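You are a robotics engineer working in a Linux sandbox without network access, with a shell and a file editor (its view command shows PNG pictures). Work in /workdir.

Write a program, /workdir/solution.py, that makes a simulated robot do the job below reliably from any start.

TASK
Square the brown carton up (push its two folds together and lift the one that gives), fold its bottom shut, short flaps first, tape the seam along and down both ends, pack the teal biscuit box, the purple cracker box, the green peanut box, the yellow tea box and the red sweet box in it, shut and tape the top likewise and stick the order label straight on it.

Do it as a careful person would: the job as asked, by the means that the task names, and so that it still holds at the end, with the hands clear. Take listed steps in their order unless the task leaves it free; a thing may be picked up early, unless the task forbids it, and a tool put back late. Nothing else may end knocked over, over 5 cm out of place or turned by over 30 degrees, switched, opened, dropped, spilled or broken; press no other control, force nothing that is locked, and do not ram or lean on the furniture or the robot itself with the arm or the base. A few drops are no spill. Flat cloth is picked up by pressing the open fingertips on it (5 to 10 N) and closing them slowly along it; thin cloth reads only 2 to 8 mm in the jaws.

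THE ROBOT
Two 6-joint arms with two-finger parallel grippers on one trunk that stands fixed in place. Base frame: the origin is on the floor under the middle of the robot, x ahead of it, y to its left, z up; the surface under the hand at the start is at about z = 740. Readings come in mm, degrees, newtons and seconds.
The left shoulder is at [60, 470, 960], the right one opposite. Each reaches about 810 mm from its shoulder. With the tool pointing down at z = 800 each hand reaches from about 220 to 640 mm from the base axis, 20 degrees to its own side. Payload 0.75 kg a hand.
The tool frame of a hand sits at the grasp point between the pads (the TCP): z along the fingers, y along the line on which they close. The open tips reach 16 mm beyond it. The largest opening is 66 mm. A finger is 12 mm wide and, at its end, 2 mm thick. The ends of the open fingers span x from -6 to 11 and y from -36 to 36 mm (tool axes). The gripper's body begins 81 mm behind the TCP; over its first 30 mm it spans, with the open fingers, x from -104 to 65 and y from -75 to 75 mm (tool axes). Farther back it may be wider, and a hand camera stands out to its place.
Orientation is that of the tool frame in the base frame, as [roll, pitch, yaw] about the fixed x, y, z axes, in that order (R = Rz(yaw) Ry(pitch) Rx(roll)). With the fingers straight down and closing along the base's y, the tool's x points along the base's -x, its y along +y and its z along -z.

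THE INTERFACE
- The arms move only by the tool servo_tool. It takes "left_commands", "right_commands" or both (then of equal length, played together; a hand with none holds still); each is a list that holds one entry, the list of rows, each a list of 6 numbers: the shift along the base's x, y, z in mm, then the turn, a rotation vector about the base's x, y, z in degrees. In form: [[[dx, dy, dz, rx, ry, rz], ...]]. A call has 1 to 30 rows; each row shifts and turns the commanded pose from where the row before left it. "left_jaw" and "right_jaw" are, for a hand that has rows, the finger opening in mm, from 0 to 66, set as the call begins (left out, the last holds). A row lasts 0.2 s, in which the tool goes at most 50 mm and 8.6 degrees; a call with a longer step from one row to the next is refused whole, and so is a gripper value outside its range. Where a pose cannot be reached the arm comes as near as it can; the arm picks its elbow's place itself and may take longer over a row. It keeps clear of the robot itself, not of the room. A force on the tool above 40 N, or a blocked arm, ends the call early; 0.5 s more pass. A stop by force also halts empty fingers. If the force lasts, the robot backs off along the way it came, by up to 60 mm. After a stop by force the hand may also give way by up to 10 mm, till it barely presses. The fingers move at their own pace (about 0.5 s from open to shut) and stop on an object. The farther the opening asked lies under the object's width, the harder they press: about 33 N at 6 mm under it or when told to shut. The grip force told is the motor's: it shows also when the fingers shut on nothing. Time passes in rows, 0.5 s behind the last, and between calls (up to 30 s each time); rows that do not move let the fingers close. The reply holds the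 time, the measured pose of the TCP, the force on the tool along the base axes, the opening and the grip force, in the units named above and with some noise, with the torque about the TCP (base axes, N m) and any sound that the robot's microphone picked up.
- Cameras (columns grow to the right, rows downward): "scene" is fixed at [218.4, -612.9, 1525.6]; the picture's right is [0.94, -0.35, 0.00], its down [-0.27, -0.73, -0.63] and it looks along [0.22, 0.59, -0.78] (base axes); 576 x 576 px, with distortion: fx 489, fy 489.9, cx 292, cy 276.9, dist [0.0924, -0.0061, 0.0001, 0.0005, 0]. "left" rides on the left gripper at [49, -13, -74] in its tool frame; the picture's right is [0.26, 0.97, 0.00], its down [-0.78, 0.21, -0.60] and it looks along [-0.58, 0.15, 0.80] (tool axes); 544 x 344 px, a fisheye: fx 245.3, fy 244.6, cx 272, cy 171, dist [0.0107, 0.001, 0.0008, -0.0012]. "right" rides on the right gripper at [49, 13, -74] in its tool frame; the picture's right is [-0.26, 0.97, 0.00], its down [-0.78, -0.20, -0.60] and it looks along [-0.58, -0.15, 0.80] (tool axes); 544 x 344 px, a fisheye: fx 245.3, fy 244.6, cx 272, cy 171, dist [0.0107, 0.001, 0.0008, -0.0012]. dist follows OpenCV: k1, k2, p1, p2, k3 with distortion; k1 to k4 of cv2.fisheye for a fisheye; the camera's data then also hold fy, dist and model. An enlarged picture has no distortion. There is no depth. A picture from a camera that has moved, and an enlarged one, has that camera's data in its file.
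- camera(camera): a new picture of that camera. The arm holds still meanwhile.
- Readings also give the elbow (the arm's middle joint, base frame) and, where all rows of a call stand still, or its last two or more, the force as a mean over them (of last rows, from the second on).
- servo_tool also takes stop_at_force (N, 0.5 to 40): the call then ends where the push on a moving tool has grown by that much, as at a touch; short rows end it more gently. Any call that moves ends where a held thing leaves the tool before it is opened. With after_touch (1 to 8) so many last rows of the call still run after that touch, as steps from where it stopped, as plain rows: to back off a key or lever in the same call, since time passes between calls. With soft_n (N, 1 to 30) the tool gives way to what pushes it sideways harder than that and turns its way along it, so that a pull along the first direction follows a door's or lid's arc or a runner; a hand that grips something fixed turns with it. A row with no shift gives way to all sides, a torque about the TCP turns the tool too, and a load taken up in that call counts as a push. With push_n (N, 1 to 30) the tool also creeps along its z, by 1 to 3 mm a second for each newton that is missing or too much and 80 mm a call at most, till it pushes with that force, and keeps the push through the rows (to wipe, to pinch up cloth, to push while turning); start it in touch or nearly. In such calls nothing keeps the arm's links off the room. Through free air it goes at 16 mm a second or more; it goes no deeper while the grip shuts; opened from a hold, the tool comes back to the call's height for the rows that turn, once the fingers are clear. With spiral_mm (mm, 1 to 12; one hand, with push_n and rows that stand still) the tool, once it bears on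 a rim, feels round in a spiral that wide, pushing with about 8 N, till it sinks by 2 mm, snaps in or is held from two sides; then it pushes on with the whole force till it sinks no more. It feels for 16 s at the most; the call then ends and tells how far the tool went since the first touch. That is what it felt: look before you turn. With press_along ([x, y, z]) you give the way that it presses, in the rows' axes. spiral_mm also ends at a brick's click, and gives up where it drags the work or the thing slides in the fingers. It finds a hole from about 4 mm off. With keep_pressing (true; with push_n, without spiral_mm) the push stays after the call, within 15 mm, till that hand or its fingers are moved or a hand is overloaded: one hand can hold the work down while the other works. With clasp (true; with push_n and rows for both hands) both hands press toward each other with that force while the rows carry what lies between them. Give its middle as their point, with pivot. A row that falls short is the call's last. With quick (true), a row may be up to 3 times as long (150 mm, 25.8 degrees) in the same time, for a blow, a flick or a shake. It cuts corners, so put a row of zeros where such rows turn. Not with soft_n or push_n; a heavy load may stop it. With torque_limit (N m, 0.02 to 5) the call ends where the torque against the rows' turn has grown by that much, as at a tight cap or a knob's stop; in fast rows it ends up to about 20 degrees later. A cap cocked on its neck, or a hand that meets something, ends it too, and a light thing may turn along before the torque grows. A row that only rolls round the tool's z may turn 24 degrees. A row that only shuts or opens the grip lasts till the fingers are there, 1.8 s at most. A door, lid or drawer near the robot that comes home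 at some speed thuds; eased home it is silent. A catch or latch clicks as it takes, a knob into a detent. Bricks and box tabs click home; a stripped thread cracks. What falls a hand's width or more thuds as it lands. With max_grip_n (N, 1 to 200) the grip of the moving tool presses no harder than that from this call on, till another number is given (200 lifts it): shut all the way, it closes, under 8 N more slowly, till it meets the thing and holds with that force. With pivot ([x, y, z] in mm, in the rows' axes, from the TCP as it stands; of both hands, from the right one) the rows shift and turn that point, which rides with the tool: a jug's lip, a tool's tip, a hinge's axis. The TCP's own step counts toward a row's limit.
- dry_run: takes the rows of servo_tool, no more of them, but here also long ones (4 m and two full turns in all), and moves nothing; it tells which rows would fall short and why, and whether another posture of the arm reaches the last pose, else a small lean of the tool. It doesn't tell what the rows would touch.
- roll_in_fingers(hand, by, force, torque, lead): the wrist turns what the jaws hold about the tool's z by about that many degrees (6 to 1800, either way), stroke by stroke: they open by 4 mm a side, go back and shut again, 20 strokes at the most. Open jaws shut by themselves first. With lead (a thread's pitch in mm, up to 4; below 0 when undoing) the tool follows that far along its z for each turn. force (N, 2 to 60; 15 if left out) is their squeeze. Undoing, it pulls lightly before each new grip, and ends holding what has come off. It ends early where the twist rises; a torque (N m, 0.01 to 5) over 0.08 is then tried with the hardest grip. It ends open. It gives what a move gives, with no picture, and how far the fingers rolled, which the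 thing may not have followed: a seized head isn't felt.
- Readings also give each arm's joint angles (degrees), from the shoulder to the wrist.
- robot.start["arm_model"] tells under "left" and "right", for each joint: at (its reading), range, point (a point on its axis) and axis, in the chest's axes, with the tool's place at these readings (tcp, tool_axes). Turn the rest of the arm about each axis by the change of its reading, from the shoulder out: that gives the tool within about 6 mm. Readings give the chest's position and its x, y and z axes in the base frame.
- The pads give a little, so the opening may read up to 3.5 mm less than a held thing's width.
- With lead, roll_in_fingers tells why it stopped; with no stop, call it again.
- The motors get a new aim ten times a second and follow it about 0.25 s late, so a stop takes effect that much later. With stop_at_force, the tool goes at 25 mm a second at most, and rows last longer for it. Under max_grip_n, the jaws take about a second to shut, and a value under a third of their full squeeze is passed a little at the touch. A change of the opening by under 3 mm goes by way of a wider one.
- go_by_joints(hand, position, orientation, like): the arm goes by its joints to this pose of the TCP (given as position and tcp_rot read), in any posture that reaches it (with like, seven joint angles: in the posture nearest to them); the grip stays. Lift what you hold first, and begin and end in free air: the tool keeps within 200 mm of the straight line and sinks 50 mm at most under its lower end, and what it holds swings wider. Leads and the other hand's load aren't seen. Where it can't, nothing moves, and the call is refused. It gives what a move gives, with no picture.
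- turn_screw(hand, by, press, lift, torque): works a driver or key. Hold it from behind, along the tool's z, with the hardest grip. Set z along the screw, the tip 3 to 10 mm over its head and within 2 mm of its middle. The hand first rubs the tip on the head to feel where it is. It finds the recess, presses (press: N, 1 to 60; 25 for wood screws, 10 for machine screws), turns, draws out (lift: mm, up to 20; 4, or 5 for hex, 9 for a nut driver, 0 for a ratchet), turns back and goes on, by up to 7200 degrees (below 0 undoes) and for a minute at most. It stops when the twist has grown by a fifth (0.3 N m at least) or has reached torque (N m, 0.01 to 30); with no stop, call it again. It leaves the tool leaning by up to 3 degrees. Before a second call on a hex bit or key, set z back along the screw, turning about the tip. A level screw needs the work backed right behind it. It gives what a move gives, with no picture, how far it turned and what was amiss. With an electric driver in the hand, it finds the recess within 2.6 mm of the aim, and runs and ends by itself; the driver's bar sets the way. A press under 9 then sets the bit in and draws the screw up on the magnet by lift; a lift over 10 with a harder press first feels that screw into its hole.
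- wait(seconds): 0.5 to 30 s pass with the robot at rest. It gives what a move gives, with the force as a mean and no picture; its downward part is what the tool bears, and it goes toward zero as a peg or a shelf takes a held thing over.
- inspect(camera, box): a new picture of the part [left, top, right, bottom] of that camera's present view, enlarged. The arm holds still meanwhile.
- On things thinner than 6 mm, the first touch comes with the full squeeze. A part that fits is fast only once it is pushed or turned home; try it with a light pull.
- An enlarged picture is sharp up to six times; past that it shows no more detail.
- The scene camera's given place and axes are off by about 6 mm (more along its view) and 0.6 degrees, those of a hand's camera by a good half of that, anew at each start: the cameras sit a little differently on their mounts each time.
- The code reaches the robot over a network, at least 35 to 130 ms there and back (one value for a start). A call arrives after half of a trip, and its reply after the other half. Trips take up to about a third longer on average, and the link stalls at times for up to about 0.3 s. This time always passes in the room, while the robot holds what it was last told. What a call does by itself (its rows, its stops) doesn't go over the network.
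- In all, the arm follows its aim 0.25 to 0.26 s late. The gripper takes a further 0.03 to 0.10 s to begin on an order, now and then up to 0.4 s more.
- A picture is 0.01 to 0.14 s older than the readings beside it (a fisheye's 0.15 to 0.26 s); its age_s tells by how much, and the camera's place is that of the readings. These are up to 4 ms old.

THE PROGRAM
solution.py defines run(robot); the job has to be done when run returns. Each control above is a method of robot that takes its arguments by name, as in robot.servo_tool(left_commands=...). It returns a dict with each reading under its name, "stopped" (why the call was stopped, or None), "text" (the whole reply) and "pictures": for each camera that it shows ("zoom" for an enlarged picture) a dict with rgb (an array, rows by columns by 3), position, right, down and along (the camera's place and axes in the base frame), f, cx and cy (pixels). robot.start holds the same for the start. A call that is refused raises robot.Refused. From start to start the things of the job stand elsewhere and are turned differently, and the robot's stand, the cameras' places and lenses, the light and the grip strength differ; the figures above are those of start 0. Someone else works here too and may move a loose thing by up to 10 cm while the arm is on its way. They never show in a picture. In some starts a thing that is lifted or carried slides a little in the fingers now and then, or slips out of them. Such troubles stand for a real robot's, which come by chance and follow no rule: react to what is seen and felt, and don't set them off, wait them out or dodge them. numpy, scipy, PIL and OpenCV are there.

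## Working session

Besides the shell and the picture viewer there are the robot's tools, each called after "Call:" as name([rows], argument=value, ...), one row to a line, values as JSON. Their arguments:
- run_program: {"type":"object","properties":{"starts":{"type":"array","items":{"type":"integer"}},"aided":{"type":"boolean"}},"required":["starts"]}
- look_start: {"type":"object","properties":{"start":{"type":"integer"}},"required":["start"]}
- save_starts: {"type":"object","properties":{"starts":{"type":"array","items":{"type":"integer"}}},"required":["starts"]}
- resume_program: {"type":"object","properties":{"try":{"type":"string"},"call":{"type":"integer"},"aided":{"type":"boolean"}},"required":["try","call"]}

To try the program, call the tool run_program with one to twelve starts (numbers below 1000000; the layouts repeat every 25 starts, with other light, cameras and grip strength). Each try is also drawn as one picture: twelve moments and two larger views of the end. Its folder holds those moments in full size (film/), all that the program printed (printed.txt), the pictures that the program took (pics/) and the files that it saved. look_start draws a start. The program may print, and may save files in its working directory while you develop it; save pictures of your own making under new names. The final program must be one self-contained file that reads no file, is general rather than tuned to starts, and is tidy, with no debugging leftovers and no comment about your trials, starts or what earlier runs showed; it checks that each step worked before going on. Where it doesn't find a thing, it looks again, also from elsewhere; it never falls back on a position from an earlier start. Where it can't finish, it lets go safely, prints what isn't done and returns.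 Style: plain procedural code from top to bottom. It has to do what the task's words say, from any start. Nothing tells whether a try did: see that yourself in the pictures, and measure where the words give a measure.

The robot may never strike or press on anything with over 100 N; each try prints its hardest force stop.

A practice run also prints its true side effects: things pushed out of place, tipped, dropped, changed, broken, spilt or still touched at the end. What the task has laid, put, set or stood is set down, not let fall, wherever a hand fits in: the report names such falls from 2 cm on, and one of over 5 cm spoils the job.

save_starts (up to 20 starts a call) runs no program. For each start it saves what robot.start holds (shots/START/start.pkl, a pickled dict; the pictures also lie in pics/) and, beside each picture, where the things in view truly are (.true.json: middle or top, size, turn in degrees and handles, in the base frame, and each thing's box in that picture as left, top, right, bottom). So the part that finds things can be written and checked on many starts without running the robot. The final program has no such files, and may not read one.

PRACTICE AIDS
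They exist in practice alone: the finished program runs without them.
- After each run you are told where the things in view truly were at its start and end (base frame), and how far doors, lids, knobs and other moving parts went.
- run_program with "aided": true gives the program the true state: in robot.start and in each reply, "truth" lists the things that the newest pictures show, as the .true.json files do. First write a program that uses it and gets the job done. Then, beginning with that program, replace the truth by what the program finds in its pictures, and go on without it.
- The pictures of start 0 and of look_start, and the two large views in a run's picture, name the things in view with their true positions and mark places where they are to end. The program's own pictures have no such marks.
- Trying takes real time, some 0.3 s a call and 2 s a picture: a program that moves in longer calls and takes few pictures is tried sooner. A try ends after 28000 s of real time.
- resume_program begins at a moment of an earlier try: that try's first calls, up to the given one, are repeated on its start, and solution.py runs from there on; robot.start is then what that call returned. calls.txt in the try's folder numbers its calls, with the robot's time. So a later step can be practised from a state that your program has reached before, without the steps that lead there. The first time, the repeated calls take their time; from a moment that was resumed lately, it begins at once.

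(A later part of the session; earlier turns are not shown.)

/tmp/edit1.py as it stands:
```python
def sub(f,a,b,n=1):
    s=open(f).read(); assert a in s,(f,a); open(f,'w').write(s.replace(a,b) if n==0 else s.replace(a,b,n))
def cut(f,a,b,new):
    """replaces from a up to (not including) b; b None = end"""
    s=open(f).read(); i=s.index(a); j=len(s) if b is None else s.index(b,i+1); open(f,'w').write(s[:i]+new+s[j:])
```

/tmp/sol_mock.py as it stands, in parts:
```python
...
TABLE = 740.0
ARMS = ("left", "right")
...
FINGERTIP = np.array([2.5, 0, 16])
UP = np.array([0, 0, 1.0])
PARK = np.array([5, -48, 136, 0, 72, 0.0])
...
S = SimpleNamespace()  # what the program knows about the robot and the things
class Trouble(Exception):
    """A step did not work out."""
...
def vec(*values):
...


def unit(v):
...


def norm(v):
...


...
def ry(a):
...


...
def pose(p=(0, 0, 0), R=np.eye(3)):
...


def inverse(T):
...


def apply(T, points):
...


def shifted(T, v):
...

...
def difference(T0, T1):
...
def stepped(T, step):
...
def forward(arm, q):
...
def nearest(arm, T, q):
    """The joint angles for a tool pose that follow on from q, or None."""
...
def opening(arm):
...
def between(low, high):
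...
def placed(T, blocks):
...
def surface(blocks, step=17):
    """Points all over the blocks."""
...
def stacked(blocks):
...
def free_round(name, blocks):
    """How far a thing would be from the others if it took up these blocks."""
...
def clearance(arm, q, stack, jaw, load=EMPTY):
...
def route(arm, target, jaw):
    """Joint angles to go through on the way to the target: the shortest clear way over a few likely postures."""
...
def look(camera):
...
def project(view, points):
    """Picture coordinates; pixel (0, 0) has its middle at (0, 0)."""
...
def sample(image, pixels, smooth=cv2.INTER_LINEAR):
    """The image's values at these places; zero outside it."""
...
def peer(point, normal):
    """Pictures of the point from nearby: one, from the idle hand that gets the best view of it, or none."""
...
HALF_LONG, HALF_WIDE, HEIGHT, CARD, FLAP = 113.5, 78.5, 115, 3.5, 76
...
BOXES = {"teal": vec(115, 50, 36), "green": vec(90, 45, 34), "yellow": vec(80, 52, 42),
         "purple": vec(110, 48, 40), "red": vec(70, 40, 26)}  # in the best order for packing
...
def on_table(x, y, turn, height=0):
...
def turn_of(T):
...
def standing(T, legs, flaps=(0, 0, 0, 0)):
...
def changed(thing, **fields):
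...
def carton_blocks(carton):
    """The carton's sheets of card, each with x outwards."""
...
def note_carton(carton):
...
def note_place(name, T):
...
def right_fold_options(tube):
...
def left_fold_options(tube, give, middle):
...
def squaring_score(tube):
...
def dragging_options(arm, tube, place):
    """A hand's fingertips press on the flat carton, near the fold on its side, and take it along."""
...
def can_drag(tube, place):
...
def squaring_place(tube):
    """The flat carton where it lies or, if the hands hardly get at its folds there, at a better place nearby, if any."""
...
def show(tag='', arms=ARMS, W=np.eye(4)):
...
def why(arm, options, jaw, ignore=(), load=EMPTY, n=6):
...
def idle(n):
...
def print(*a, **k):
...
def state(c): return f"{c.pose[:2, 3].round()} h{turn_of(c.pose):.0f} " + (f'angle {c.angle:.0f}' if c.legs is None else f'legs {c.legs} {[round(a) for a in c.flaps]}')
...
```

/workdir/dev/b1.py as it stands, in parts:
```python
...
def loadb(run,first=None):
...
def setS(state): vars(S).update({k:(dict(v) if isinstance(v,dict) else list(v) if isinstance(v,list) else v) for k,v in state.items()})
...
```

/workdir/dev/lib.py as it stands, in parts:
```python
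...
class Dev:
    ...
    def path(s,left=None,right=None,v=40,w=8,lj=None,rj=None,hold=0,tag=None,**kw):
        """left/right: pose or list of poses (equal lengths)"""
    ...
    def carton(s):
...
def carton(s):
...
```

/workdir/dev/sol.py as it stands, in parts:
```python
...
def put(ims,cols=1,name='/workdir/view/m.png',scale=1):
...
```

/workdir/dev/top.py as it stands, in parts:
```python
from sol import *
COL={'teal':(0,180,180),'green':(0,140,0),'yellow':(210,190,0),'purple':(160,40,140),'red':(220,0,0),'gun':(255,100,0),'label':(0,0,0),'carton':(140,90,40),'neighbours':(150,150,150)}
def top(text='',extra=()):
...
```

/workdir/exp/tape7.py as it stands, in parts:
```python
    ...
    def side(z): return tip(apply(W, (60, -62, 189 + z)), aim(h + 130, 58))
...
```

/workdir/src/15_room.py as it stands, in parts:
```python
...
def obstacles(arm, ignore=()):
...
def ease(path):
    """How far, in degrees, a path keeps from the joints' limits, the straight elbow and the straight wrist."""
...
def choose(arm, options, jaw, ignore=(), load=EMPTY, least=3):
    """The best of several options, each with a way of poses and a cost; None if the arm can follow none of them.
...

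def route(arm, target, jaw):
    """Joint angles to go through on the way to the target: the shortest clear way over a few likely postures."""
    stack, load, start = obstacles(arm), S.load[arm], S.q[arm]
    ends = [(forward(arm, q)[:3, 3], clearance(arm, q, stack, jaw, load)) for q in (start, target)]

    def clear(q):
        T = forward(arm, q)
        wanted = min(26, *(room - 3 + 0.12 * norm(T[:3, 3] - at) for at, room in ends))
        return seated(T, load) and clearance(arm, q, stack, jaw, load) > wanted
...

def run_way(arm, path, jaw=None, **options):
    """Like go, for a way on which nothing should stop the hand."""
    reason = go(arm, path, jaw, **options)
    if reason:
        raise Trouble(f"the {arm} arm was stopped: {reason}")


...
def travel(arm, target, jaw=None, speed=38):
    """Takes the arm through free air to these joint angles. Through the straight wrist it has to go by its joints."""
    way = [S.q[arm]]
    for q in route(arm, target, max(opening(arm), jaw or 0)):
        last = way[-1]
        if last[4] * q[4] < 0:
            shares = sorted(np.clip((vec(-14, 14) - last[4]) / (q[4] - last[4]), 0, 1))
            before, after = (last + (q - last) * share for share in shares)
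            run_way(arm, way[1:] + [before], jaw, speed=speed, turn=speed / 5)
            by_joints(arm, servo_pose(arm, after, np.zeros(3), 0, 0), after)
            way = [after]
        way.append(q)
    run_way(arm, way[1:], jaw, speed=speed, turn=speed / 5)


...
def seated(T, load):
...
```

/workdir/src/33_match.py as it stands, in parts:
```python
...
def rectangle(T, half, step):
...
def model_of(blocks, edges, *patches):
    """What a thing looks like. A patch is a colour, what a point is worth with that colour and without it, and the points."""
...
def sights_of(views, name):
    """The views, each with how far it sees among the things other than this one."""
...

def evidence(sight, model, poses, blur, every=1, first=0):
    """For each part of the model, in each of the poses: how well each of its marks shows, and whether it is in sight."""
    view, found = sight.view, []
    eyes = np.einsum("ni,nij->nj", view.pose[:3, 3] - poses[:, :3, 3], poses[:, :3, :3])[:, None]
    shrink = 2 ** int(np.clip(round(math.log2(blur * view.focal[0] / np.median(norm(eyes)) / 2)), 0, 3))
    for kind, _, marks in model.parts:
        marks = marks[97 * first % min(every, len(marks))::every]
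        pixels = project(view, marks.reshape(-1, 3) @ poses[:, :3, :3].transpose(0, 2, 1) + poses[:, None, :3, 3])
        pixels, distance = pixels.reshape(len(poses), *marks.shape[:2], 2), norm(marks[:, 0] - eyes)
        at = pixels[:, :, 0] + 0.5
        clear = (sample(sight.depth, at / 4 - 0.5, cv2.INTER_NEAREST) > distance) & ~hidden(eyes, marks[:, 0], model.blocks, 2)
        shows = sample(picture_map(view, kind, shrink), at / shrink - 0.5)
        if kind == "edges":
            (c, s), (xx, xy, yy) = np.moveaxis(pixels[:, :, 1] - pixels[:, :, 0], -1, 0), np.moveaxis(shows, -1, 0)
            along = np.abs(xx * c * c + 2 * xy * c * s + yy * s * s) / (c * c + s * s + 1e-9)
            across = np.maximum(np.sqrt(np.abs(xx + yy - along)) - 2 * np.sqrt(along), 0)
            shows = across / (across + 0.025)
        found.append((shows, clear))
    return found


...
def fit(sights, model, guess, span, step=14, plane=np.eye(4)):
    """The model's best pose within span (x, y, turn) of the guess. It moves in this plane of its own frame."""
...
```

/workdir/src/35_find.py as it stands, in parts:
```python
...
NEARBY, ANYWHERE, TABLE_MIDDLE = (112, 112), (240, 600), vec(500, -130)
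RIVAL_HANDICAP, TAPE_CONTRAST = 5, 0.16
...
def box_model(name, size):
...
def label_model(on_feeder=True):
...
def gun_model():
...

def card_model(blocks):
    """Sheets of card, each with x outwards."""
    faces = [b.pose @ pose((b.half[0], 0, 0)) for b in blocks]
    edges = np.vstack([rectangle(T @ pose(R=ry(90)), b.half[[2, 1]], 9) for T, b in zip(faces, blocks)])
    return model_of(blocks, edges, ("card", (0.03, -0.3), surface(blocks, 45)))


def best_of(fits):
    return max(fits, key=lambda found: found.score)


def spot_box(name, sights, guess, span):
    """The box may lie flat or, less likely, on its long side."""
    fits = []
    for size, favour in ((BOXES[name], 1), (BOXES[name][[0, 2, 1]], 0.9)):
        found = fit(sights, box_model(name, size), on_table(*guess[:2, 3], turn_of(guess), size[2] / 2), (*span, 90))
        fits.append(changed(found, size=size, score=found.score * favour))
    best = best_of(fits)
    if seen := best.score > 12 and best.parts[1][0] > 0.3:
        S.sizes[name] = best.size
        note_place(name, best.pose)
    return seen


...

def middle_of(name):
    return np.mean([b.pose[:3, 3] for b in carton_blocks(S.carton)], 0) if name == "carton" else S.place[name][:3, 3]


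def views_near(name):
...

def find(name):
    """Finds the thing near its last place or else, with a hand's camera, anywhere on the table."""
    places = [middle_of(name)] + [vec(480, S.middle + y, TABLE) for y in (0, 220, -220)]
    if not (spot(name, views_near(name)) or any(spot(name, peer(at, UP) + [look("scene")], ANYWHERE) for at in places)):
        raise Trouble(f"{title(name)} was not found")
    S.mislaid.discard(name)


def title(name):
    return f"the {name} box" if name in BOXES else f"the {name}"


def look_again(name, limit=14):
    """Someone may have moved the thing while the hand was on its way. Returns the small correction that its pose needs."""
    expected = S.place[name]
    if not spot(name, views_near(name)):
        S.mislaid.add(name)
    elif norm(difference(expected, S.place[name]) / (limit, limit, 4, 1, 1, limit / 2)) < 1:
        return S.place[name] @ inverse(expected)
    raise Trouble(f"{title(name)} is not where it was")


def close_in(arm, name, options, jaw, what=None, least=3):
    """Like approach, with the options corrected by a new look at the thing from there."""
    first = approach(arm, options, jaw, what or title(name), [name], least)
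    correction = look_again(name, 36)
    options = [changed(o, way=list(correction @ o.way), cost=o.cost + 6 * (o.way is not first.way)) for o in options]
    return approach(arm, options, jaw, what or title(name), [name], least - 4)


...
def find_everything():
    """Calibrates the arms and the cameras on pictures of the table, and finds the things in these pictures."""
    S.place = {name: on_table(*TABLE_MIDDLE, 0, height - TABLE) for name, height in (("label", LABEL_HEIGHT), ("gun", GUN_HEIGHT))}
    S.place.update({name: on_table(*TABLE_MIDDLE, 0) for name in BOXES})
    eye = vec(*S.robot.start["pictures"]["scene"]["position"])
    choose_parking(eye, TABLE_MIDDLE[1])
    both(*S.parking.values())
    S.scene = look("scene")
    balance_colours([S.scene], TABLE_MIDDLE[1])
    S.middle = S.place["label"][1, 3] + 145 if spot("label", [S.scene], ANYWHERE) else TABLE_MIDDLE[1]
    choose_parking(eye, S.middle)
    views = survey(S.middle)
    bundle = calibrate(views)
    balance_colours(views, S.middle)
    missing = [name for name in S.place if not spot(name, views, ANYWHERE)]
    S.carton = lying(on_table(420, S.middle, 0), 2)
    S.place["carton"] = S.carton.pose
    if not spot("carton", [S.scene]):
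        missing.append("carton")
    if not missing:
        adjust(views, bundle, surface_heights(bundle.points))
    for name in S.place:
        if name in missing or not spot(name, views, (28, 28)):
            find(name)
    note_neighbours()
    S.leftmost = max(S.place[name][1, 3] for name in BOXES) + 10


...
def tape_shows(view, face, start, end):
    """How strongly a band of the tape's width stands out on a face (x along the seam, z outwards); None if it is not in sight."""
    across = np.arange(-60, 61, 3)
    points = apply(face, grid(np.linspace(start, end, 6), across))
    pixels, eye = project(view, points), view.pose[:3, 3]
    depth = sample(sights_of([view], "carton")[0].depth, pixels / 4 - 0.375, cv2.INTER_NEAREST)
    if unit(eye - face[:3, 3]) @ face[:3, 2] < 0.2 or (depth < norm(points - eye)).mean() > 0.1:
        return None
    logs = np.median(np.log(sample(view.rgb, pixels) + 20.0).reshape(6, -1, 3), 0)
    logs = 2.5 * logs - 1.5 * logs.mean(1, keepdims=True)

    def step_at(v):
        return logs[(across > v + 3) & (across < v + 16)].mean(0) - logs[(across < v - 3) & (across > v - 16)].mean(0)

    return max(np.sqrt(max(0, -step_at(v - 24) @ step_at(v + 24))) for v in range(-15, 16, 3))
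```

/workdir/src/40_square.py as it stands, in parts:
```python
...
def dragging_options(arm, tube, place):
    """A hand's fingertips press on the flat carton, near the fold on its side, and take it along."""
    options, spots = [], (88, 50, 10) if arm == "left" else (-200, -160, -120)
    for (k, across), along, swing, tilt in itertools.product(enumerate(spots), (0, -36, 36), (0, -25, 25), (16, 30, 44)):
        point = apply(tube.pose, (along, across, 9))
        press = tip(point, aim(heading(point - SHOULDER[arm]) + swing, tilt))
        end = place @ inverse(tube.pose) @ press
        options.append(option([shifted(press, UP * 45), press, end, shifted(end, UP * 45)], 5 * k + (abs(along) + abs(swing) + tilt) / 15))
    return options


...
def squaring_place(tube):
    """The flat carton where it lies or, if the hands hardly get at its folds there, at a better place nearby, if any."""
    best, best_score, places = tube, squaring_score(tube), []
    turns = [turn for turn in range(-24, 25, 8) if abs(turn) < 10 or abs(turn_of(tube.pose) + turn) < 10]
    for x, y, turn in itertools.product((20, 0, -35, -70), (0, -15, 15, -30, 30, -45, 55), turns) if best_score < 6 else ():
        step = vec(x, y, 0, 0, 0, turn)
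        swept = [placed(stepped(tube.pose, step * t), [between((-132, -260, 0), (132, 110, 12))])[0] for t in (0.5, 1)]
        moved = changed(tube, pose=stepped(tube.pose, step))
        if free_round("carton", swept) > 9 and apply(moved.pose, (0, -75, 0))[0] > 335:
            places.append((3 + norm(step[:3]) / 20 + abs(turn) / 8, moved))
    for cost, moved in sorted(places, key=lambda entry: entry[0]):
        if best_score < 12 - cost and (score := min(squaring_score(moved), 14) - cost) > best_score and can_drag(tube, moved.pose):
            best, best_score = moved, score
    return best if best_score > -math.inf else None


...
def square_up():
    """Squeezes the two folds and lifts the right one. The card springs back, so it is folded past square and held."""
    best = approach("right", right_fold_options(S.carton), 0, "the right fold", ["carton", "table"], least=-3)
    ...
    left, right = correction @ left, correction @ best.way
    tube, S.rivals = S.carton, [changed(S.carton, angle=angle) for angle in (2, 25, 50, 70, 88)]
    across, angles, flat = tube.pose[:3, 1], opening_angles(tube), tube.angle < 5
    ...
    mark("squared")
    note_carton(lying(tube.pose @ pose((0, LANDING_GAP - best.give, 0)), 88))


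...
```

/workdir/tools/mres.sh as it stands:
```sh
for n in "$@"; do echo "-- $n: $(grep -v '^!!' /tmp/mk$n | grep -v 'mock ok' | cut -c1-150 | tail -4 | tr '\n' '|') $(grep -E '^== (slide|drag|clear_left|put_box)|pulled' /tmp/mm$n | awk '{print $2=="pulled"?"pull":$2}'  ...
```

```bash
cd /workdir; cat > /tmp/e.py <<'EOF'
exec(open('/tmp/edit1.py').read())
f='src/35_find.py'
cut(f,'def card_model(','def best_of(','''def carton_model(carton):
    """The outlines of its sheets of card, without a lying carton's creases, which hardly show."""
    blocks = carton_blocks(changed(carton, pose=np.eye(4)))
    edges = np.vstack([rectangle(b.pose @ pose((b.half[0], 0, 0), ry(90)), b.half[[2, 1]], 9) for b in blocks])
    creases = np.isclose(np.abs(edges[:, 0, 0]), HEIGHT / 2 - 4) & (carton.legs is None)
    return model_of(blocks, edges[~creases], ("card", (0.03, -0.3), surface(blocks, 45)))


''')
cut(f,'def spot_box(','def middle_of(','''def spot_box(name, sights, guess, span, doubt):
    """The box lies flat or, less likely, on its long side."""
    fits = []
    for size, favour in ((BOXES[name], 1), (BOXES[name][[0, 2, 1]], 0.8)) if doubt else ((S.sizes[name], 1),):
        found = fit(sights, box_model(name, size), on_table(*guess[:2, 3], turn_of(guess), size[2] / 2), (*span, 90))
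        fits.append(changed(found, size=size, score=found.score * favour))
    best = best_of(fits)
    if seen := best.score > 12 and best.parts[1][0] > 0.3:
        S.sizes[name] = best.size
        note_place(name, best.pose)
    return seen


def likeliest_carton(sights, guess, span, rivals):
    """The carton is in the state that was noted, unless one of the rival states fits clearly better."""
    def fitted(carton, span=None, rival=True):
        model = carton_model(carton)
        found = fit(sights, model, fit(sights, model, carton.pose, (*span, 30)).pose if span else carton.pose, (10, 10, 2), 5)
        return changed(found, carton=changed(carton, pose=found.pose), score=found.score - RIVAL_HANDICAP * rival, rival=rival)

    best, shift = fitted(changed(S.carton, pose=guess), span, False), (guess - S.carton.pose)[:3, 3]
    for other in rivals:
        if other.legs is not None and other.legs == best.carton.legs:
            best = best_of([best, fitted(changed(other, pose=best.pose))])
        else:
            best = best_of([best, fitted(changed(other, pose=shifted(other.pose, shift)), span)])
    for change in (8, 4, 2) if best.rival and best.carton.legs is None else ():
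        best = best_of([best] + [fitted(changed(best.carton, angle=a)) for a in best.carton.angle + vec(-change, change) if a >= 7])
    return best


def spot(name, views, span=NEARBY, doubt=False):
    """Notes where the views show the thing, if they do so within this span of its last place. Tells whether they do.

    In doubt, the thing may also be in another state than the one that was noted.
    """
    sights, guess = sights_of(views, name), S.place[name]
    if span == ANYWHERE:
        guess = pose((*TABLE_MIDDLE, guess[2, 3]), guess[:3, :3])
    if name in BOXES:
        return spot_box(name, sights, guess, span, doubt)
    if name == "carton":
        found = likeliest_carton(sights, guess, span, S.rivals * doubt)
        if seen := found.score > 10 and found.parts[0][0] > 0.26 and found.parts[1][0] > 0.7:
            note_carton(found.carton)
            S.rivals = [] if doubt else S.rivals
        return seen
    found = fit(sights, gun_model() if name == "gun" else label_model(), guess, (*span, 40))
    if seen := found.score > 12 and found.parts[0][0] > 0.42 and found.parts[1][0] > 0.3:
        note_place(name, found.pose)
    return seen


''')
cut(f,'def find(name):','def title(','''def top_of(name):
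    middle = middle_of(name)
    return vec(*middle[:2], surface(S.room.get(name, []))[:, 2].max(initial=middle[2]))


def find(name):
    """Finds the thing near its last place or else, with a hand's camera, anywhere on the table.

    If the carton seems to be in an unexpected state, it is looked at from above as well.
    """
    views, places = views_near(name), [top_of(name)] + [vec(480, S.middle + y, TABLE) for y in (0, 220, -220)]
    if name == "carton" and S.rivals and (first := likeliest_carton(sights_of(views, name), S.carton.pose, NEARBY, S.rivals)).rival:
        S.room[name] = S.room[name] + carton_blocks(first.carton)
        views += peer(top_of(name), UP)
    if not (spot(name, views, NEARBY, True) or any(spot(name, peer(at, UP) + [look("scene")], ANYWHERE, True) for at in places)):
        raise Trouble(f"{title(name)} was not found")
    S.mislaid.discard(name)


''')
cut(f,'def look_again(','def close_in(','''def look_again(name, limit=14):
    """Someone may have moved the thing while the hand was on its way. Returns the small correction that its pose needs."""
    expected, views = S.place[name], views_near(name)
    if not spot(name, views) and any(in_sight(sight, surface(S.room[name])).mean() > 0.4 for sight in sights_of(views, name)):
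        S.mislaid.add(name)
    elif norm(difference(expected, S.place[name]) / (limit, limit, 4, 1, 1, limit / 2)) < 1:
        return S.place[name] @ inverse(expected)
    raise Trouble(f"{title(name)} is not where it was")


''')
sub(f,'''    pixels, eye = project(view, points), view.pose[:3, 3]
    depth = sample(sights_of([view], "carton")[0].depth, pixels / 4 - 0.375, cv2.INTER_NEAREST)
    if unit(eye - face[:3, 3]) @ face[:3, 2] < 0.2 or (depth < norm(points - eye)).mean() > 0.1:
        return None
    logs = np.median(np.log(sample(view.rgb, pixels) + 20.0).reshape(6, -1, 3), 0)''','''    if unit((view.pose - face)[:3, 3]) @ face[:3, 2] < 0.2 or in_sight(sights_of([view], "carton")[0], points).mean() < 0.9:
        return None
    logs = np.median(np.log(sample(view.rgb, project(view, points)) + 20.0).reshape(6, -1, 3), 0)''')
sub(f,'missing = [name for name in S.place if not spot(name, views, ANYWHERE)]','missing = [name for name in S.place if not spot(name, views, ANYWHERE, True)]')
sub('src/33_match.py','def evidence(','''def in_sight(sight, points):
    depth = sample(sight.depth, project(sight.view, points) / 4 - 0.375, cv2.INTER_NEAREST)
    return depth > norm(points - sight.view.pose[:3, 3])


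def evidence(''')
EOF
python3 /tmp/e.py
cat > /tmp/v4.py <<'EOF'
import sys; sys.path.insert(0,'/workdir/dev')
from b1 import *
R=loadb('079_start100')
for n in range(238,250): print(n,R.log[n-1][0],[k for k in R.log[n-1][1]], R.log[n-1][2].get('left_position'))
setS(R.log[244][3]); note_carton(standing(on_table(415,-110,136),0))
for a in ARMS:
    print(a,S.q[a],S.parking[a],{k:round(clearance(a,S.q[a],stacked(b),opening(a))) for k,b in S.room.items()})
for a in ARMS:
    for k in range(3):
        try: print(a,len(route(a,S.parking[a],60)))
        except Trouble as e: print(e)
EOF
timeout 200 python3 /tmp/v4.py; grep -A8 -m1 '== turn_over' runs/079_start100/marks.txt | cut -c1-200
```

```text
238 camera ['camera'] None
239 servo_tool ['left_commands', 'right_commands'] [305.0, -21.3, 876.2]
240 servo_tool ['left_commands'] [304.5, -18.2, 875.6]
241 servo_tool ['left_commands', 'right_commands'] [316.9, -30.6, 868.9]
242 servo_tool ['left_commands', 'right_commands'] [329.9, -30.5, 907.6]
243 servo_tool ['left_commands', 'right_commands'] [319.5, -25.4, 896.8]
244 servo_tool ['left_commands', 'right_commands'] [318.9, -24.1, 826.0]
245 servo_tool ['left_commands', 'right_commands'] [307.6, -15.4, 834.0]
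246 servo_tool ['left_commands', 'left_jaw', 'max_grip_n'] [307.2, -14.9, 834.1]
247 servo_tool ['left_commands'] [307.8, -15.2, 856.3]
248 servo_tool ['right_commands', 'right_jaw', 'max_grip_n'] [307.7, -15.0, 856.4]
249 servo_tool ['right_commands'] [307.6, -15.0, 856.6]
left [  71.4   36.9  115.2 -143.3   46.2  -17.3] [  5. -48. 136.   0.  72.   0.] {'table': 27, 'bench': 12, 'poster': 60, 'label': 60, 'teal': 59, 'green': 60, 'yellow': 60, 'purple': 60, 'red': 60, 'carton': 12, 'neighbours': 60, 'gun': 60}
right [   8.6   50.3   82.2   73.5   78.3 -131.2] [ 60. -48. 136.   0.  72.   0.] {'table': 60, 'bench': 60, 'poster': 60, 'label': 28, 'teal': 60, 'green': 60, 'yellow': 60, 'purple': 60, 'red': 60, 'carton': 12, 'neighbours': 60, 'gun': 51}
left 2
left 2
left 2
right 2
right 2
right 2
== turn_over [] call 231 t 432 cpu 98
  <238> carton slr ok [87, 81, 70, 71] 0.42/0.8 0.89/0.4 [ 419. -100.] h144 legs 74 [90, 90, 90, 90] moved 0,0,-0 err -3,-2,-0.2 TRUE h144 legs 74 [93, 91, 90, 90] 0.9s
[241] clasped |L [114   2 114] e[2 2 2] r1 F[16 -3  4] w60 |R [-117    1  114] e[-4  0  2] r1 F[-11   0  -4] w0
[244] moved |L [108  -8  81] e[ 0 -2  4] r0 F[18 -6  4] w60 |R [-119   27   76] e[-5  1 -1] r1 F[-4  8  4] w0
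Trying again: the left arm finds no clear way.
== recover [] call 245 t 497 cpu 99
Trying again: the left arm finds no clear way.
== recover [] call 249 t 503 cpu 99
  <259> carton sr ok [173, 173, 122, 124] 0.55/0.9 0.92/0.7 [ 421. -108.] h134 legs 0 [0, 0, 0, 0] moved 6,2,-2 err -1,-4,-1.0 TRUE h135 legs 0 [0, 0, 0, 1] 0.8s
```

```bash
cd /workdir; cat > /tmp/v4.py <<'EOF'
import sys; sys.path.insert(0,'/workdir/dev')
from b1 import *
R=loadb('079_start100')
for n in (245,249):
    setS(R.log[n-1][3]); note_carton(standing(on_table(415,-110,136),0)); out=[]
    for k in range(20):
        try: out.append(len(route('left',S.parking['left'],opening('left'))))
        except Trouble as e: out.append('X')
    print(n,out,S.q['left'])
setS(R.log[245][3]); print(state(S.carton) if 0 else (S.carton.pose,S.carton.legs,S.carton.flaps))
print({k:round(clearance('left',S.q['left'],stacked(b),60)) for k,b in S.room.items()})
EOF
timeout 200 python3 /tmp/v4.py
```

```text
245 [2, 2, 2, 2, 2, 2, 2, 2, 'X', 'X', 2, 2, 'X', 2, 'X', 2, 2, 2, 2, 'X'] [  71.4   36.9  115.2 -143.3   46.2  -17.3]
249 [2, 'X', 'X', 2, 2, 2, 2, 'X', 2, 2, 'X', 2, 'X', 2, 2, 2, 'X', 2, 2, 2] [  71.5   33.3  116.  -141.3   44.   -19.4]
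(array([[  -0.7,   -0.7,    0. ,  415. ],
       [   0.7,   -0.7,    0. , -110. ],
       [   0. ,    0. ,    1. ,  740. ],
       [   0. ,    0. ,    0. ,    1. ]]), 0, [0, 0, 0, 0])
{'table': 27, 'bench': 12, 'poster': 60, 'label': 60, 'teal': 59, 'green': 60, 'yellow': 60, 'purple': 60, 'red': 60, 'carton': 12, 'neighbours': 60, 'gun': 60}
```

```bash
cd /workdir; cat > /tmp/e.py <<'EOF'
exec(open('/tmp/edit1.py').read())
f='src/15_room.py'
cut(f,'def route(','def run_way(','''def route(arm, target, jaw, samples, berth):
    """Joint angles to go through on the way to the target: the shortest clear way over a few likely postures, if there is one."""
    stack, load, start = obstacles(arm), S.load[arm], S.q[arm]
    ends = [(forward(arm, q)[:3, 3], clearance(arm, q, stack, jaw, load)) for q in (start, target)]

    def clear(q):
        T = forward(arm, q)
        wanted = min(berth, *(room - 3 + berth / 220 * norm(T[:3, 3] - at) for at, room in ends))
        return seated(T, load) and clearance(arm, q, stack, jaw, load) > wanted

    nodes = [start, target]
    for q in (start, target):
        T = forward(arm, q)
        ways_out = [UP * 40, UP * 90, UP * 170, UP * 260, -T[:3, 2] * 50, UP * 80 - T[:3, 2] * 100]
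        nodes += [nearest(arm, shifted(T, out), q) for out in ways_out]
    for _ in range(samples):
        share = np.clip(S.random.uniform(-0.15, 1.15), 0, 1)
        nodes.append(start + (target - start) * share + S.random.normal((0, -20, 0, 0, 0, 0), (22, 20, 22, 30, 30, 30)))
    nodes = nodes[:2] + [q for q in nodes[2:] + [PARK] if q is not None and ease([q]) > 4 and abs(q[4]) > 20 and clear(q)]
    nodes, tools = np.array(nodes), np.array([forward(arm, q)[:3, 3] for q in nodes])
    lengths = np.maximum(norm(tools - tools[:, None]), 3.5 * np.abs(nodes - nodes[:, None]).max(-1))
    costs, proven = lengths + 40 + 200 * (np.outer(nodes[:, 4], nodes[:, 4]) < 0), set()
    while (before := dijkstra(costs, indices=1, return_predecessors=True)[1])[0] >= 0:
        path = [0]
        while path[-1] != 1:
            path.append(before[path[-1]])
        for i, j in zip(path, path[1:]):
            steps = np.linspace(nodes[i], nodes[j], math.ceil(costs[i, j] / 18) + 1)[1:-1]
            if (i, j) not in proven and not all(map(clear, S.random.permutation(steps))):
                costs[i, j] = costs[j, i] = np.inf
                break
            proven.add((i, j))
        else:
            return [nodes[i] for i in path[1:]]
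    return None


''')
sub(f,'''    way = [S.q[arm]]
    for q in route(arm, target, max(opening(arm), jaw or 0)):
''','''    routes = (route(arm, target, max(opening(arm), jaw or 0), *effort) for effort in ((70, 26), (150, 26), (250, 18), (350, 10)))
    way, postures = [S.q[arm]], next(filter(None, routes), None)
    if not postures:
        raise Trouble(f"the {arm} arm finds no clear way")
    for q in postures:
''')
EOF
python3 /tmp/e.py; cat dev/top.py; grep -E '^(==|  <|Trying|Stopped|   ->)|STOP' runs/079_start103/marks.txt | cut -c1-170 | sed -n '9,26p'
cat > /tmp/v4.py <<'EOF'
import sys; sys.path.insert(0,'/workdir/dev')
from b1 import *
R=loadb('079_start103'); setS(R.log[29][3]); print(S.carton.pose[:3,3],turn_of(S.carton.pose),{k:(T[:2,3].round(),round(turn_of(T))) for k,T in S.place.items()})
exec(open('/workdir/dev/top.py').read().replace('from sol import *',''))
print([k for k in dir() if k.startswith('top')])
why('right',right_fold_options(S.carton),0,['carton','table','left'],n=3)
r=choose("right", right_fold_options(S.carton), 0, ["carton", "table", "left"], least=2); print(r and (r.give,r.along,r.score))
why('left',left_fold_options(S.carton,r.give if r else 0,-10),0,['carton','table','right'],n=4)
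EOF
timeout 200 python3 /tmp/v4.py
```

```text
from sol import *
COL={'teal':(0,180,180),'green':(0,140,0),'yellow':(210,190,0),'purple':(160,40,140),'red':(220,0,0),'gun':(255,100,0),'label':(0,0,0),'carton':(140,90,40),'neighbours':(150,150,150)}
def top(text='',extra=()):
    im=np.full((330,560,3),255,np.uint8); px=lambda P:np.int32(np.column_stack([(520-P[:,1])/2,(780-P[:,0])/2]))
    for a in ARMS:
        for r in (540,640): cv2.circle(im,tuple(int(v) for v in px(SHOULDER[a][None])[0]),r//2,(200,200,255),1)
    cv2.line(im,(0,270),(560,270),(0,0,0)); cv2.line(im,(260,265),(260,275),(0,0,0))
    for k,bs in [*S.room.items(),*extra]:
        if k in COL:
            for b in bs: cv2.polylines(im,[cv2.convexHull(px(apply(b.pose,np.array(list(itertools.product((-1,1),repeat=3)))*b.half)))],True,COL[k],2 if k in BOXES else 1)
    cv2.putText(im,text,(3,320),0,.5,(0,0,0),1); return im
  <27> carton s ok [61, 68] 0.41/0.5 0.98/0.3 [ 449. -241.] h-22 angle 2 moved 29,-69,-22 err -1,-0,0.6 TRUE h-23 angle 2 0.5s
  <27> label lrlr ok [765] 0.79/8.0 0.98/7.9 0.69/8.6 [ 632. -310.] h13 moved -1,-0,1 err 2,-2,0.4 0.3s
  <27> gun lrlr ok [786] 0.64/6.5 0.93/7.2 [ 554. -592.] h-5 moved 0,0,0 0.3s
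  <27> teal lrlr ok [506, 332] 0.77/3.0 0.78/2.5 0.01/2.5 [356. -28.] h18 moved 0,0,0 err 0,-0,-0.5 0.5s
  <27> green lrlr ok [464, 204] 0.59/5.7 0.50/4.9 0.03/4.9 [ 675. -116.] h60 moved 1,-0,-1 err 3,-4,-2.5 0.5s
  <27> yellow lrlr ok [750, 502] 0.69/6.0 0.80/5.0 0.37/5.0 [567. -45.] h-19 moved 1,-1,1 err 3,-2,0.2 0.5s
  <27> purple lrlr ok [370, 264] 0.65/2.9 0.65/2.4 0.02/2.4 [363.  60.] h-7 moved 1,-0,1 err 1,-1,0.5 0.5s
  <27> red lrlr ok [543, 233] 0.62/5.6 0.86/5.1 0.04/5.1 [554.  36.] h1 moved -0,1,0 err 2,-1,-0.8 0.5s
  <27> carton lrlr ok [193, 211] 0.32/3.2 0.99/1.9 [ 451. -243.] h-23 angle 2 moved 2,-2,-1 err 1,-2,-0.1 TRUE h-23 angle 2 0.9s
  <30> carton sr ok [121, 122] 0.40/1.0 0.99/0.6 [ 450. -244.] h-23 angle 2 moved -1,-1,0 err 0,-3,0.1 TRUE h-23 angle 2 0.7s
== clear_left_fold [] call 30 t 71 cpu 49
Trying again: the hands cannot get at the carton's folds.
== recover [] call 30 t 71 cpu 49
  <33> carton sr ok [122, 122] 0.40/1.0 0.99/0.6 [ 450. -244.] h-23 angle 2 moved 0,0,0 err 0,-3,0.1 TRUE h-23 angle 2 0.8s
== clear_left_fold [] call 33 t 91 cpu 68
Trying again: the hands cannot get at the carton's folds.
== recover [] call 33 t 91 cpu 68
  <36> carton sr ok [118, 118] 0.40/1.0 0.99/0.6 [ 450. -244.] h-23 angle 2 moved 0,0,0 err 0,-3,0.1 TRUE h-23 angle 2 0.7s
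[ 451.  -243.2  740. ] -23.131330155310383 {'label': (array([ 632., -310.]), 13), 'gun': (array([ 554., -592.]), -5), 'teal': (array([356., -28.]), 18), 'green': (array([ 675., -116.]), 60), 'yellow': (array([567., -45.]), -19), 'purple': (array([363.,  60.]), -7), 'red': (array([554.,  36.]), 1), 'carton': (array([ 451., -243.]), -23)}
['top', 'top_of']
    0: ease 22 q [ -21    1   79  -26   27 -135]..[ 43  37 142  57  90  -7] 
    1: ease 22 q [ -21    1   84  -25   27 -135]..[ 41  29 142  57  90  -7] 
    2: ease 22 q [ -17    1   79  -26   24 -119]..[ 43  37 141  44  90  -7] 
(0, -10, np.float64(27.611169027083328))
    0: no path; reachable nnnnnnnnnnnnn
    1: no path; reachable nnnnnnnnnnnnn
    2: no path; reachable nnnnnnnnnnnnn
    3: no path; reachable nnnnnnnnnnnnn
```

```bash
cd /workdir; cat > /tmp/v4.py <<'EOF'
import sys; sys.path.insert(0,'/workdir/dev')
from b1 import *
exec(open('/workdir/dev/top.py').read().replace('from sol import *',''))
R=loadb('079_start103'); setS(R.log[29][3]); a=top('103'); P=dict(S.place)
d=idle(3); print(d['F'][:3,3],turn_of(d['F']),{k:(S.place[k]-P[k])[:2,3].round() for k in P}); b=top('layout 3'); put([a,b],2)
t=time.time(); r=squaring_place(S.carton); print(r and (r.pose[:3,3],turn_of(r.pose)),time.time()-t)
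setS(R.log[29][3]); tube=S.carton
for x,y,turn in itertools.product((0,-35,-70,-90),(0,15,30,55,70),(0,8,16,24,32)):
    step=vec(x,y,0,0,0,turn); moved=changed(tube,pose=stepped(tube.pose,step))
    swept = [placed(stepped(tube.pose, step * t), [between((-132, -260, 0), (132, 110, 12))])[0] for t in (0.5, 1)]
    fr=free_round("carton", swept)
    if fr>0:
        s=squaring_score(moved)
        if s>-99: print(x,y,turn,round(fr),round(apply(moved.pose, (0, -75, 0))[0]),round(s,1),can_drag(tube,moved.pose))
EOF
timeout 500 python3 /tmp/v4.py; tools/mres.sh 3
```

```text
[ 450.5 -240.9  740. ] -22.972721330828662 {'label': array([-2.,  2.]), 'gun': array([-3.,  3.]), 'teal': array([-0.,  0.]), 'green': array([-3.,  4.]), 'yellow': array([-3.,  2.]), 'purple': array([-1.,  1.]), 'red': array([-2.,  1.]), 'carton': array([-0.,  2.])}
None 18.125510215759277
0 15 24 1 452 3.0 False
0 30 16 7 442 -2.2 False
0 30 24 2 452 2.2 False
0 55 16 1 442 7.4 False
-35 0 24 19 417 7.6 False
-35 0 32 22 428 10.8 False
-35 15 16 20 407 1.5 False
-35 15 24 22 417 6.7 False
-35 15 32 21 428 9.4 False
-35 30 24 24 417 5.4 False
-35 30 32 21 428 4.6 False
-35 55 24 10 417 3.1 False
-70 0 8 14 361 1.6 False
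-70 0 16 34 372 6.3 False
-70 0 24 36 382 9.8 False
-70 0 32 38 393 13.4 False
-70 15 8 14 361 0.5 False
-70 15 16 27 372 6.8 False
-70 15 24 33 382 8.1 False
-70 15 32 38 393 10.6 False
-70 30 24 25 382 0.9 False
-90 0 16 26 352 7.7 False
-90 0 24 42 362 10.2 False
-90 0 32 42 373 17.2 False
-90 15 16 25 352 6.6 False
-90 15 24 35 362 6.7 False
-90 15 32 42 373 16.8 False
-90 30 16 18 352 3.9 False
-- 3:   10 clear_left_fold 
```

View /workdir/view/m.png

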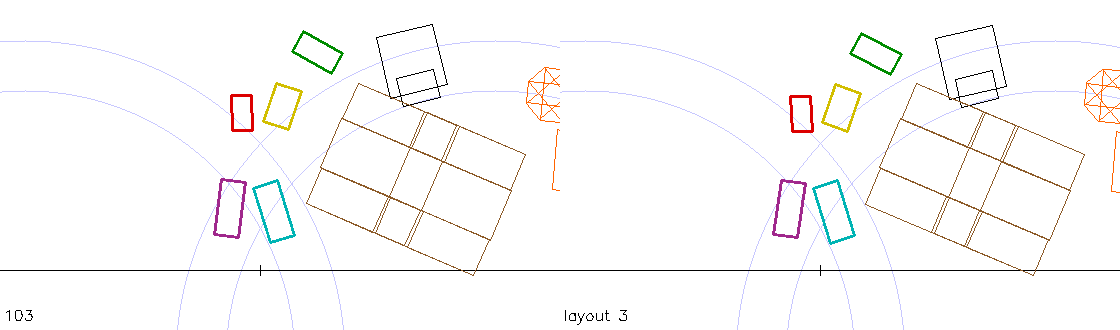

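```bash
cd /workdir; cat tools/mockall.sh; tools/mres.sh $(seq 0 24); cat > /tmp/v4.py <<'EOF'
import sys; sys.path.insert(0,'/workdir/dev')
from b1 import *
R=loadb('079_start103'); setS(R.log[29][3]); tube=S.carton
for step in ((-35,0,0,0,0,24),(-70,0,0,0,0,32)):
    place=stepped(tube.pose,vec(*step))
    for arm in ARMS:
        o=dragging_options(arm,tube,place); print(arm); why(arm,o,0,['carton',*ARMS],n=3)
EOF
timeout 500 python3 /tmp/v4.py
```

```text
#!/bin/bash
# mockall.sh n n n : mock runs in the background on a copy of solution.py
cp /workdir/solution.py /tmp/sol_mock.py; rm -f /tmp/mk*
echo "$@" | tr ' ' '\n' | SOL=/tmp/sol_mock.py OMP_NUM_THREADS=1 OPENBLAS_NUM_THREADS=1 nice -n 19 xargs -P 2 -I{} sh -c 'timeout 400 python3 /workdir/tools/mock2.py {} > /tmp/mk{} 2>&1'
-- 0:   2 pull 4 put_box 2 slide_carton 
-- 1: end 865.8 cpu 41 in smooth_label|  1 pull 3 put_box 1 slide_carton 
-- 2: end 811.2 cpu 37 in smooth_label|  1 pull 2 slide_carton 
-- 3:   10 clear_left_fold 
-- 4: end 841.4 cpu 32 in smooth_label|  1 put_box 2 slide_carton 
-- 5: end 868.4 cpu 51 in smooth_label|  4 pull 2 put_box 2 slide_carton 
-- 6:   2 pull 4 put_box 3 slide_carton 
-- 7: end 852.6 cpu 51 in smooth_label|  2 put_box 2 slide_carton 
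-- 8: end 857.6 cpu 45 in smooth_label|  2 pull 2 slide_carton 
-- 9: end 829.8 cpu 51 in smooth_label|  1 drag_tube 1 pull 2 slide_carton 
-- 10: end 825.0 cpu 41 in smooth_label|  1 pull 2 slide_carton 
-- 11: end 929.6 cpu 39 in smooth_label|  1 drag_tube 1 pull 3 put_box 2 slide_carton 
-- 12: end 921.4 cpu 46 in smooth_label|  1 drag_tube 5 put_box 1 slide_carton 
-- 13: end 958.0 cpu 48 in smooth_label|  1 drag_tube 2 pull 4 put_box 1 slide_carton 
-- 14: [241 t564 slide_carton] Trying again: the right arm finds no clear way.|end 876.8 cpu 48 in smooth_label|  3 put_box 2 slide_carton 
-- 15: end 1021.4 cpu 67 in smooth_label|  2 pull 4 put_box 4 slide_carton 
-- 16: end 849.4 cpu 53 in smooth_label|  1 pull 2 put_box 2 slide_carton 
-- 17: end 930.6 cpu 53 in smooth_label|  3 pull 4 put_box 1 slide_carton 
-- 18: end 937.6 cpu 55 in smooth_label|  2 pull 5 put_box 1 slide_carton 
-- 19: end 980.8 cpu 65 in smooth_label|  1 drag_tube 1 pull 5 put_box 1 slide_carton 
-- 20: end 866.0 cpu 55 in smooth_label|  1 drag_tube 1 pull 2 put_box 2 slide_carton 
-- 21: end 825.6 cpu 37 in smooth_label|  2 pull 2 slide_carton 
-- 22: end 840.4 cpu 32 in smooth_label|  1 drag_tube 1 put_box 2 slide_carton 
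-- 23: end 1012.0 cpu 93 in smooth_label|  1 drag_tube 1 pull 5 put_box 3 slide_carton 
-- 24: end 845.6 cpu 58 in smooth_label|  1 clear_left_fold 1 pull 1 put_box 2 slide_carton 
left
    11: ease 3 q [ 58  62  40 -42  25   0]..[70 70 47  0 41 64] table 5 teal 10
    14: ease -6 q [ 52  56  21 -13  18 -46]..[64 79 59 31 46 16] table 5 teal 1
    0: no path; reachable nnnn
right
    66: ease 10 q [ 18   9 134 -32  10 -11]..[ 28  19 136   7  23  60] table 7
    63: ease 10 q [ 13   9 133   0  10 -65]..[ 23  19 136  34  24   0] table 7
    15: ease 11 q [ -5   3 132  25  11 -98]..[  6  19 146  50  33 -53] table 7
left
    11: ease 3 q [ 58  64  40 -46  24   0]..[76 70 49  0 51 75] table 5 teal 10
    14: ease -6 q [ 52  54  21 -40  17 -46]..[71 79 62 31 46 53] table 5 teal -0
    0: no path; reachable nnnn
right
    63: ease 10 q [ 12   9 136   0  10 -80]..[ 23  18 137  39  26   0] table 7
    42: ease 15 q [   2    6  132   23   12 -105]..[ 12  19 141  41  35 -51] table 7
    30: ease 12 q [  9  10 132 -32  11 -25]..[ 18  20 135  14  23  60] table 7grep: /tmp/mk0: No such file or directory
grep: /tmp/mk6: No such file or directory
```

```bash
cd /workdir; cat > /tmp/e.py <<'EOF'
exec(open('/tmp/edit1.py').read())
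f='src/40_square.py'
sub(f,'''    options, spots = [], (88, 50, 10) if arm == "left" else (-200, -160, -120)
    for (k, across), along, swing, tilt in itertools.product(enumerate(spots), (0, -36, 36), (0, -25, 25), (16, 30, 44)):
        point = apply(tube.pose, (along, across, 9))''','''    options, spots = [], (90, 50, 10) if arm == "left" else (-200, -160, -120)
    for (k, across), along, swing, tilt in itertools.product(enumerate(spots), (0, -36, 36, -80), (0, -25, 25), (16, 30, 44, 55)):
        point = apply(tube.pose, (along, across, 9 if arm == "left" else 12))''')
sub(f,'range(-24, 25, 8) if abs(turn) < 10 or abs(turn_of(tube.pose) + turn) < 10]','range(-32, 33, 8) if abs(turn) < 10 or abs(turn_of(tube.pose) + turn) < 12]')
sub(f,'''    tube, S.rivals = S.carton, [changed(S.carton, angle=angle) for angle in (2, 25, 50, 70, 88)]''','''    tube, S.rivals = S.carton, [changed(S.carton, angle=angle) for angle in (2, 25, 45, 65, 90)]''')
sub(f,'LANDING_GAP - best.give, 0)), 88))','LANDING_GAP - best.give, 0)), 90))')
EOF
python3 /tmp/e.py;  cat > /tmp/v4.py <<'EOF'
import sys; sys.path.insert(0,'/workdir/dev')
from b1 import *
R=loadb('079_start103'); setS(R.log[29][3]); tube=S.carton
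t=time.time(); r=squaring_place(S.carton); print(r and (r.pose[:3,3],turn_of(r.pose),squaring_score(r)),time.time()-t)
for arm in ARMS:
    b=choose(arm,dragging_options(arm,tube,r.pose),0,['carton',*ARMS]); print(arm,b.score,b.cost,apply(inverse(tube.pose),apply(b.way[1],FINGERTIP)),b.first,b.last)
EOF
timeout 500 python3 /tmp/v4.py; for n in 106 108 119; do echo "#### $n"; grep -E '^(== (slide|pull|put_box|peel|lay|smooth|turn)|Trying|Stopped|   ->|label)|STOP' runs/079_start$n/marks.txt | cut -c1-130; done
```

```text
(array([ 381. , -258.2,  740. ]), -7.131330155310384, np.float64(9.576406680087898)) 22.674417972564697
left 3.5756591748116433 7.333333333333333 [-80.  90.   9.] [59.5 63.5 37.8  0.  48.8  0. ] [ 72.4  61.2  42.4 -18.1  51.1  37.2]
right 20.830871343833287 2.7333333333333334 [  -0. -200.   12.] [  2.6   6.5 138.7  21.4  22.3 -49.2] [ -6.5   5.9 139.6  28.6  28.2 -80. ]
#### 106
   -> [ 415. -130.] 142
   -> [ 415. -130.] 142
== turn_over [] call 227 t 419 cpu 122
== put_box ['left', 'teal'] call 255 t 510 cpu 125
== put_box ['left', 'yellow'] call 298 t 576 cpu 128
== put_box ['left', 'purple'] call 339 t 639 cpu 131
== pull_nearer ['green'] call 381 t 696 cpu 134
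== put_box ['left', 'red'] call 390 t 709 cpu 135
== pull_nearer ['green'] call 395 t 715 cpu 135
== pull_nearer ['green'] call 425 t 758 cpu 138
   -> [415. -50.] 90
== slide_carton [] call 425 t 758 cpu 196
== pull_nearer ['green'] call 444 t 822 cpu 197
   -> pulled to [609.9 -94.3] -54
== pull_nearer ['green'] call 455 t 836 cpu 199
   -> pulled to [ 594.6 -139.6] -55
== pull_nearer ['green'] call 467 t 849 cpu 201
   -> pulled to [ 547.1 -207.1] -56
   -> [415. -50.] 148
== slide_carton [] call 509 t 900 cpu 212
Trying again: the carton is not where it was.
   -> [415. -50.] 148
== slide_carton [] call 531 t 939 cpu 220
Trying again: the carton is not where it was.
   -> [415. -50.] 148
== slide_carton [] call 553 t 977 cpu 228
Trying again: the carton is not where it was.
   -> [415. -50.] 148
== slide_carton [] call 575 t 1014 cpu 236
   -> [415. -70.] 120
== slide_carton [] call 732 t 1298 cpu 254
== peel_label [] call 750 t 1332 cpu 256
== lay_label [] call 764 t 1349 cpu 257
== smooth_label [] call 780 t 1378 cpu 258
#### 108
   -> [ 395. -110.] 142
   -> [375. -10.] 80
== turn_over [] call 239 t 433 cpu 89
Trying again: the right arm was stopped: out of reach.
== pull_nearer ['green'] call 361 t 630 cpu 97
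   -> pulled to [536.9 179.7] 22
== pull_nearer ['red'] call 404 t 688 cpu 101
   -> pulled to [ 504.  -152.4] -78
   -> [415. -30.] 148
== slide_carton [] call 449 t 744 cpu 113
Trying again: the arms were stopped: out of reach.
   -> [415. -50.] 148
== slide_carton [] call 476 t 798 cpu 121
Trying again: the carton is not where it was.
   -> [395. -30.] 148
== slide_carton [] call 500 t 840 cpu 129
Trying again: the carton is not where it was.
Trying again: the carton was not found.
Trying again: the carton was not found.
Trying again: the carton was not found.
Trying again: the carton was not found.
Trying again: the carton was not found.
Trying again: the carton was not found.
Trying again: the carton was not found.
Trying again: the carton was not found.
Trying again: the carton was not found.
Trying again: the carton was not found.
Trying again: the carton was not found.
Stopped: the carton was not found. Not done: shutting and taping its top, labelling it.
#### 119
   -> [ 415. -130.] 148
   -> [ 415. -130.] 136
== turn_over [] call 248 t 443 cpu 95
== put_box ['left', 'teal'] call 276 t 528 cpu 98
== put_box ['left', 'green'] call 316 t 587 cpu 100
== put_box ['left', 'purple'] call 370 t 658 cpu 103
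== pull_nearer ['yellow'] call 409 t 711 cpu 106
   -> pulled to [558.5 195.8] -99
== put_box ['left', 'yellow'] call 433 t 745 cpu 108
== put_box ['left', 'red'] call 482 t 810 cpu 111
Trying again: the carton is not where it was.
Trying again: the carton was not found.
Trying again: the carton was not found.
Trying again: the carton was not found.
Trying again: the carton was not found.
Trying again: the carton was not found.
Stopped: the carton was not found. Not done: shutting and taping its top, labelling it.
```

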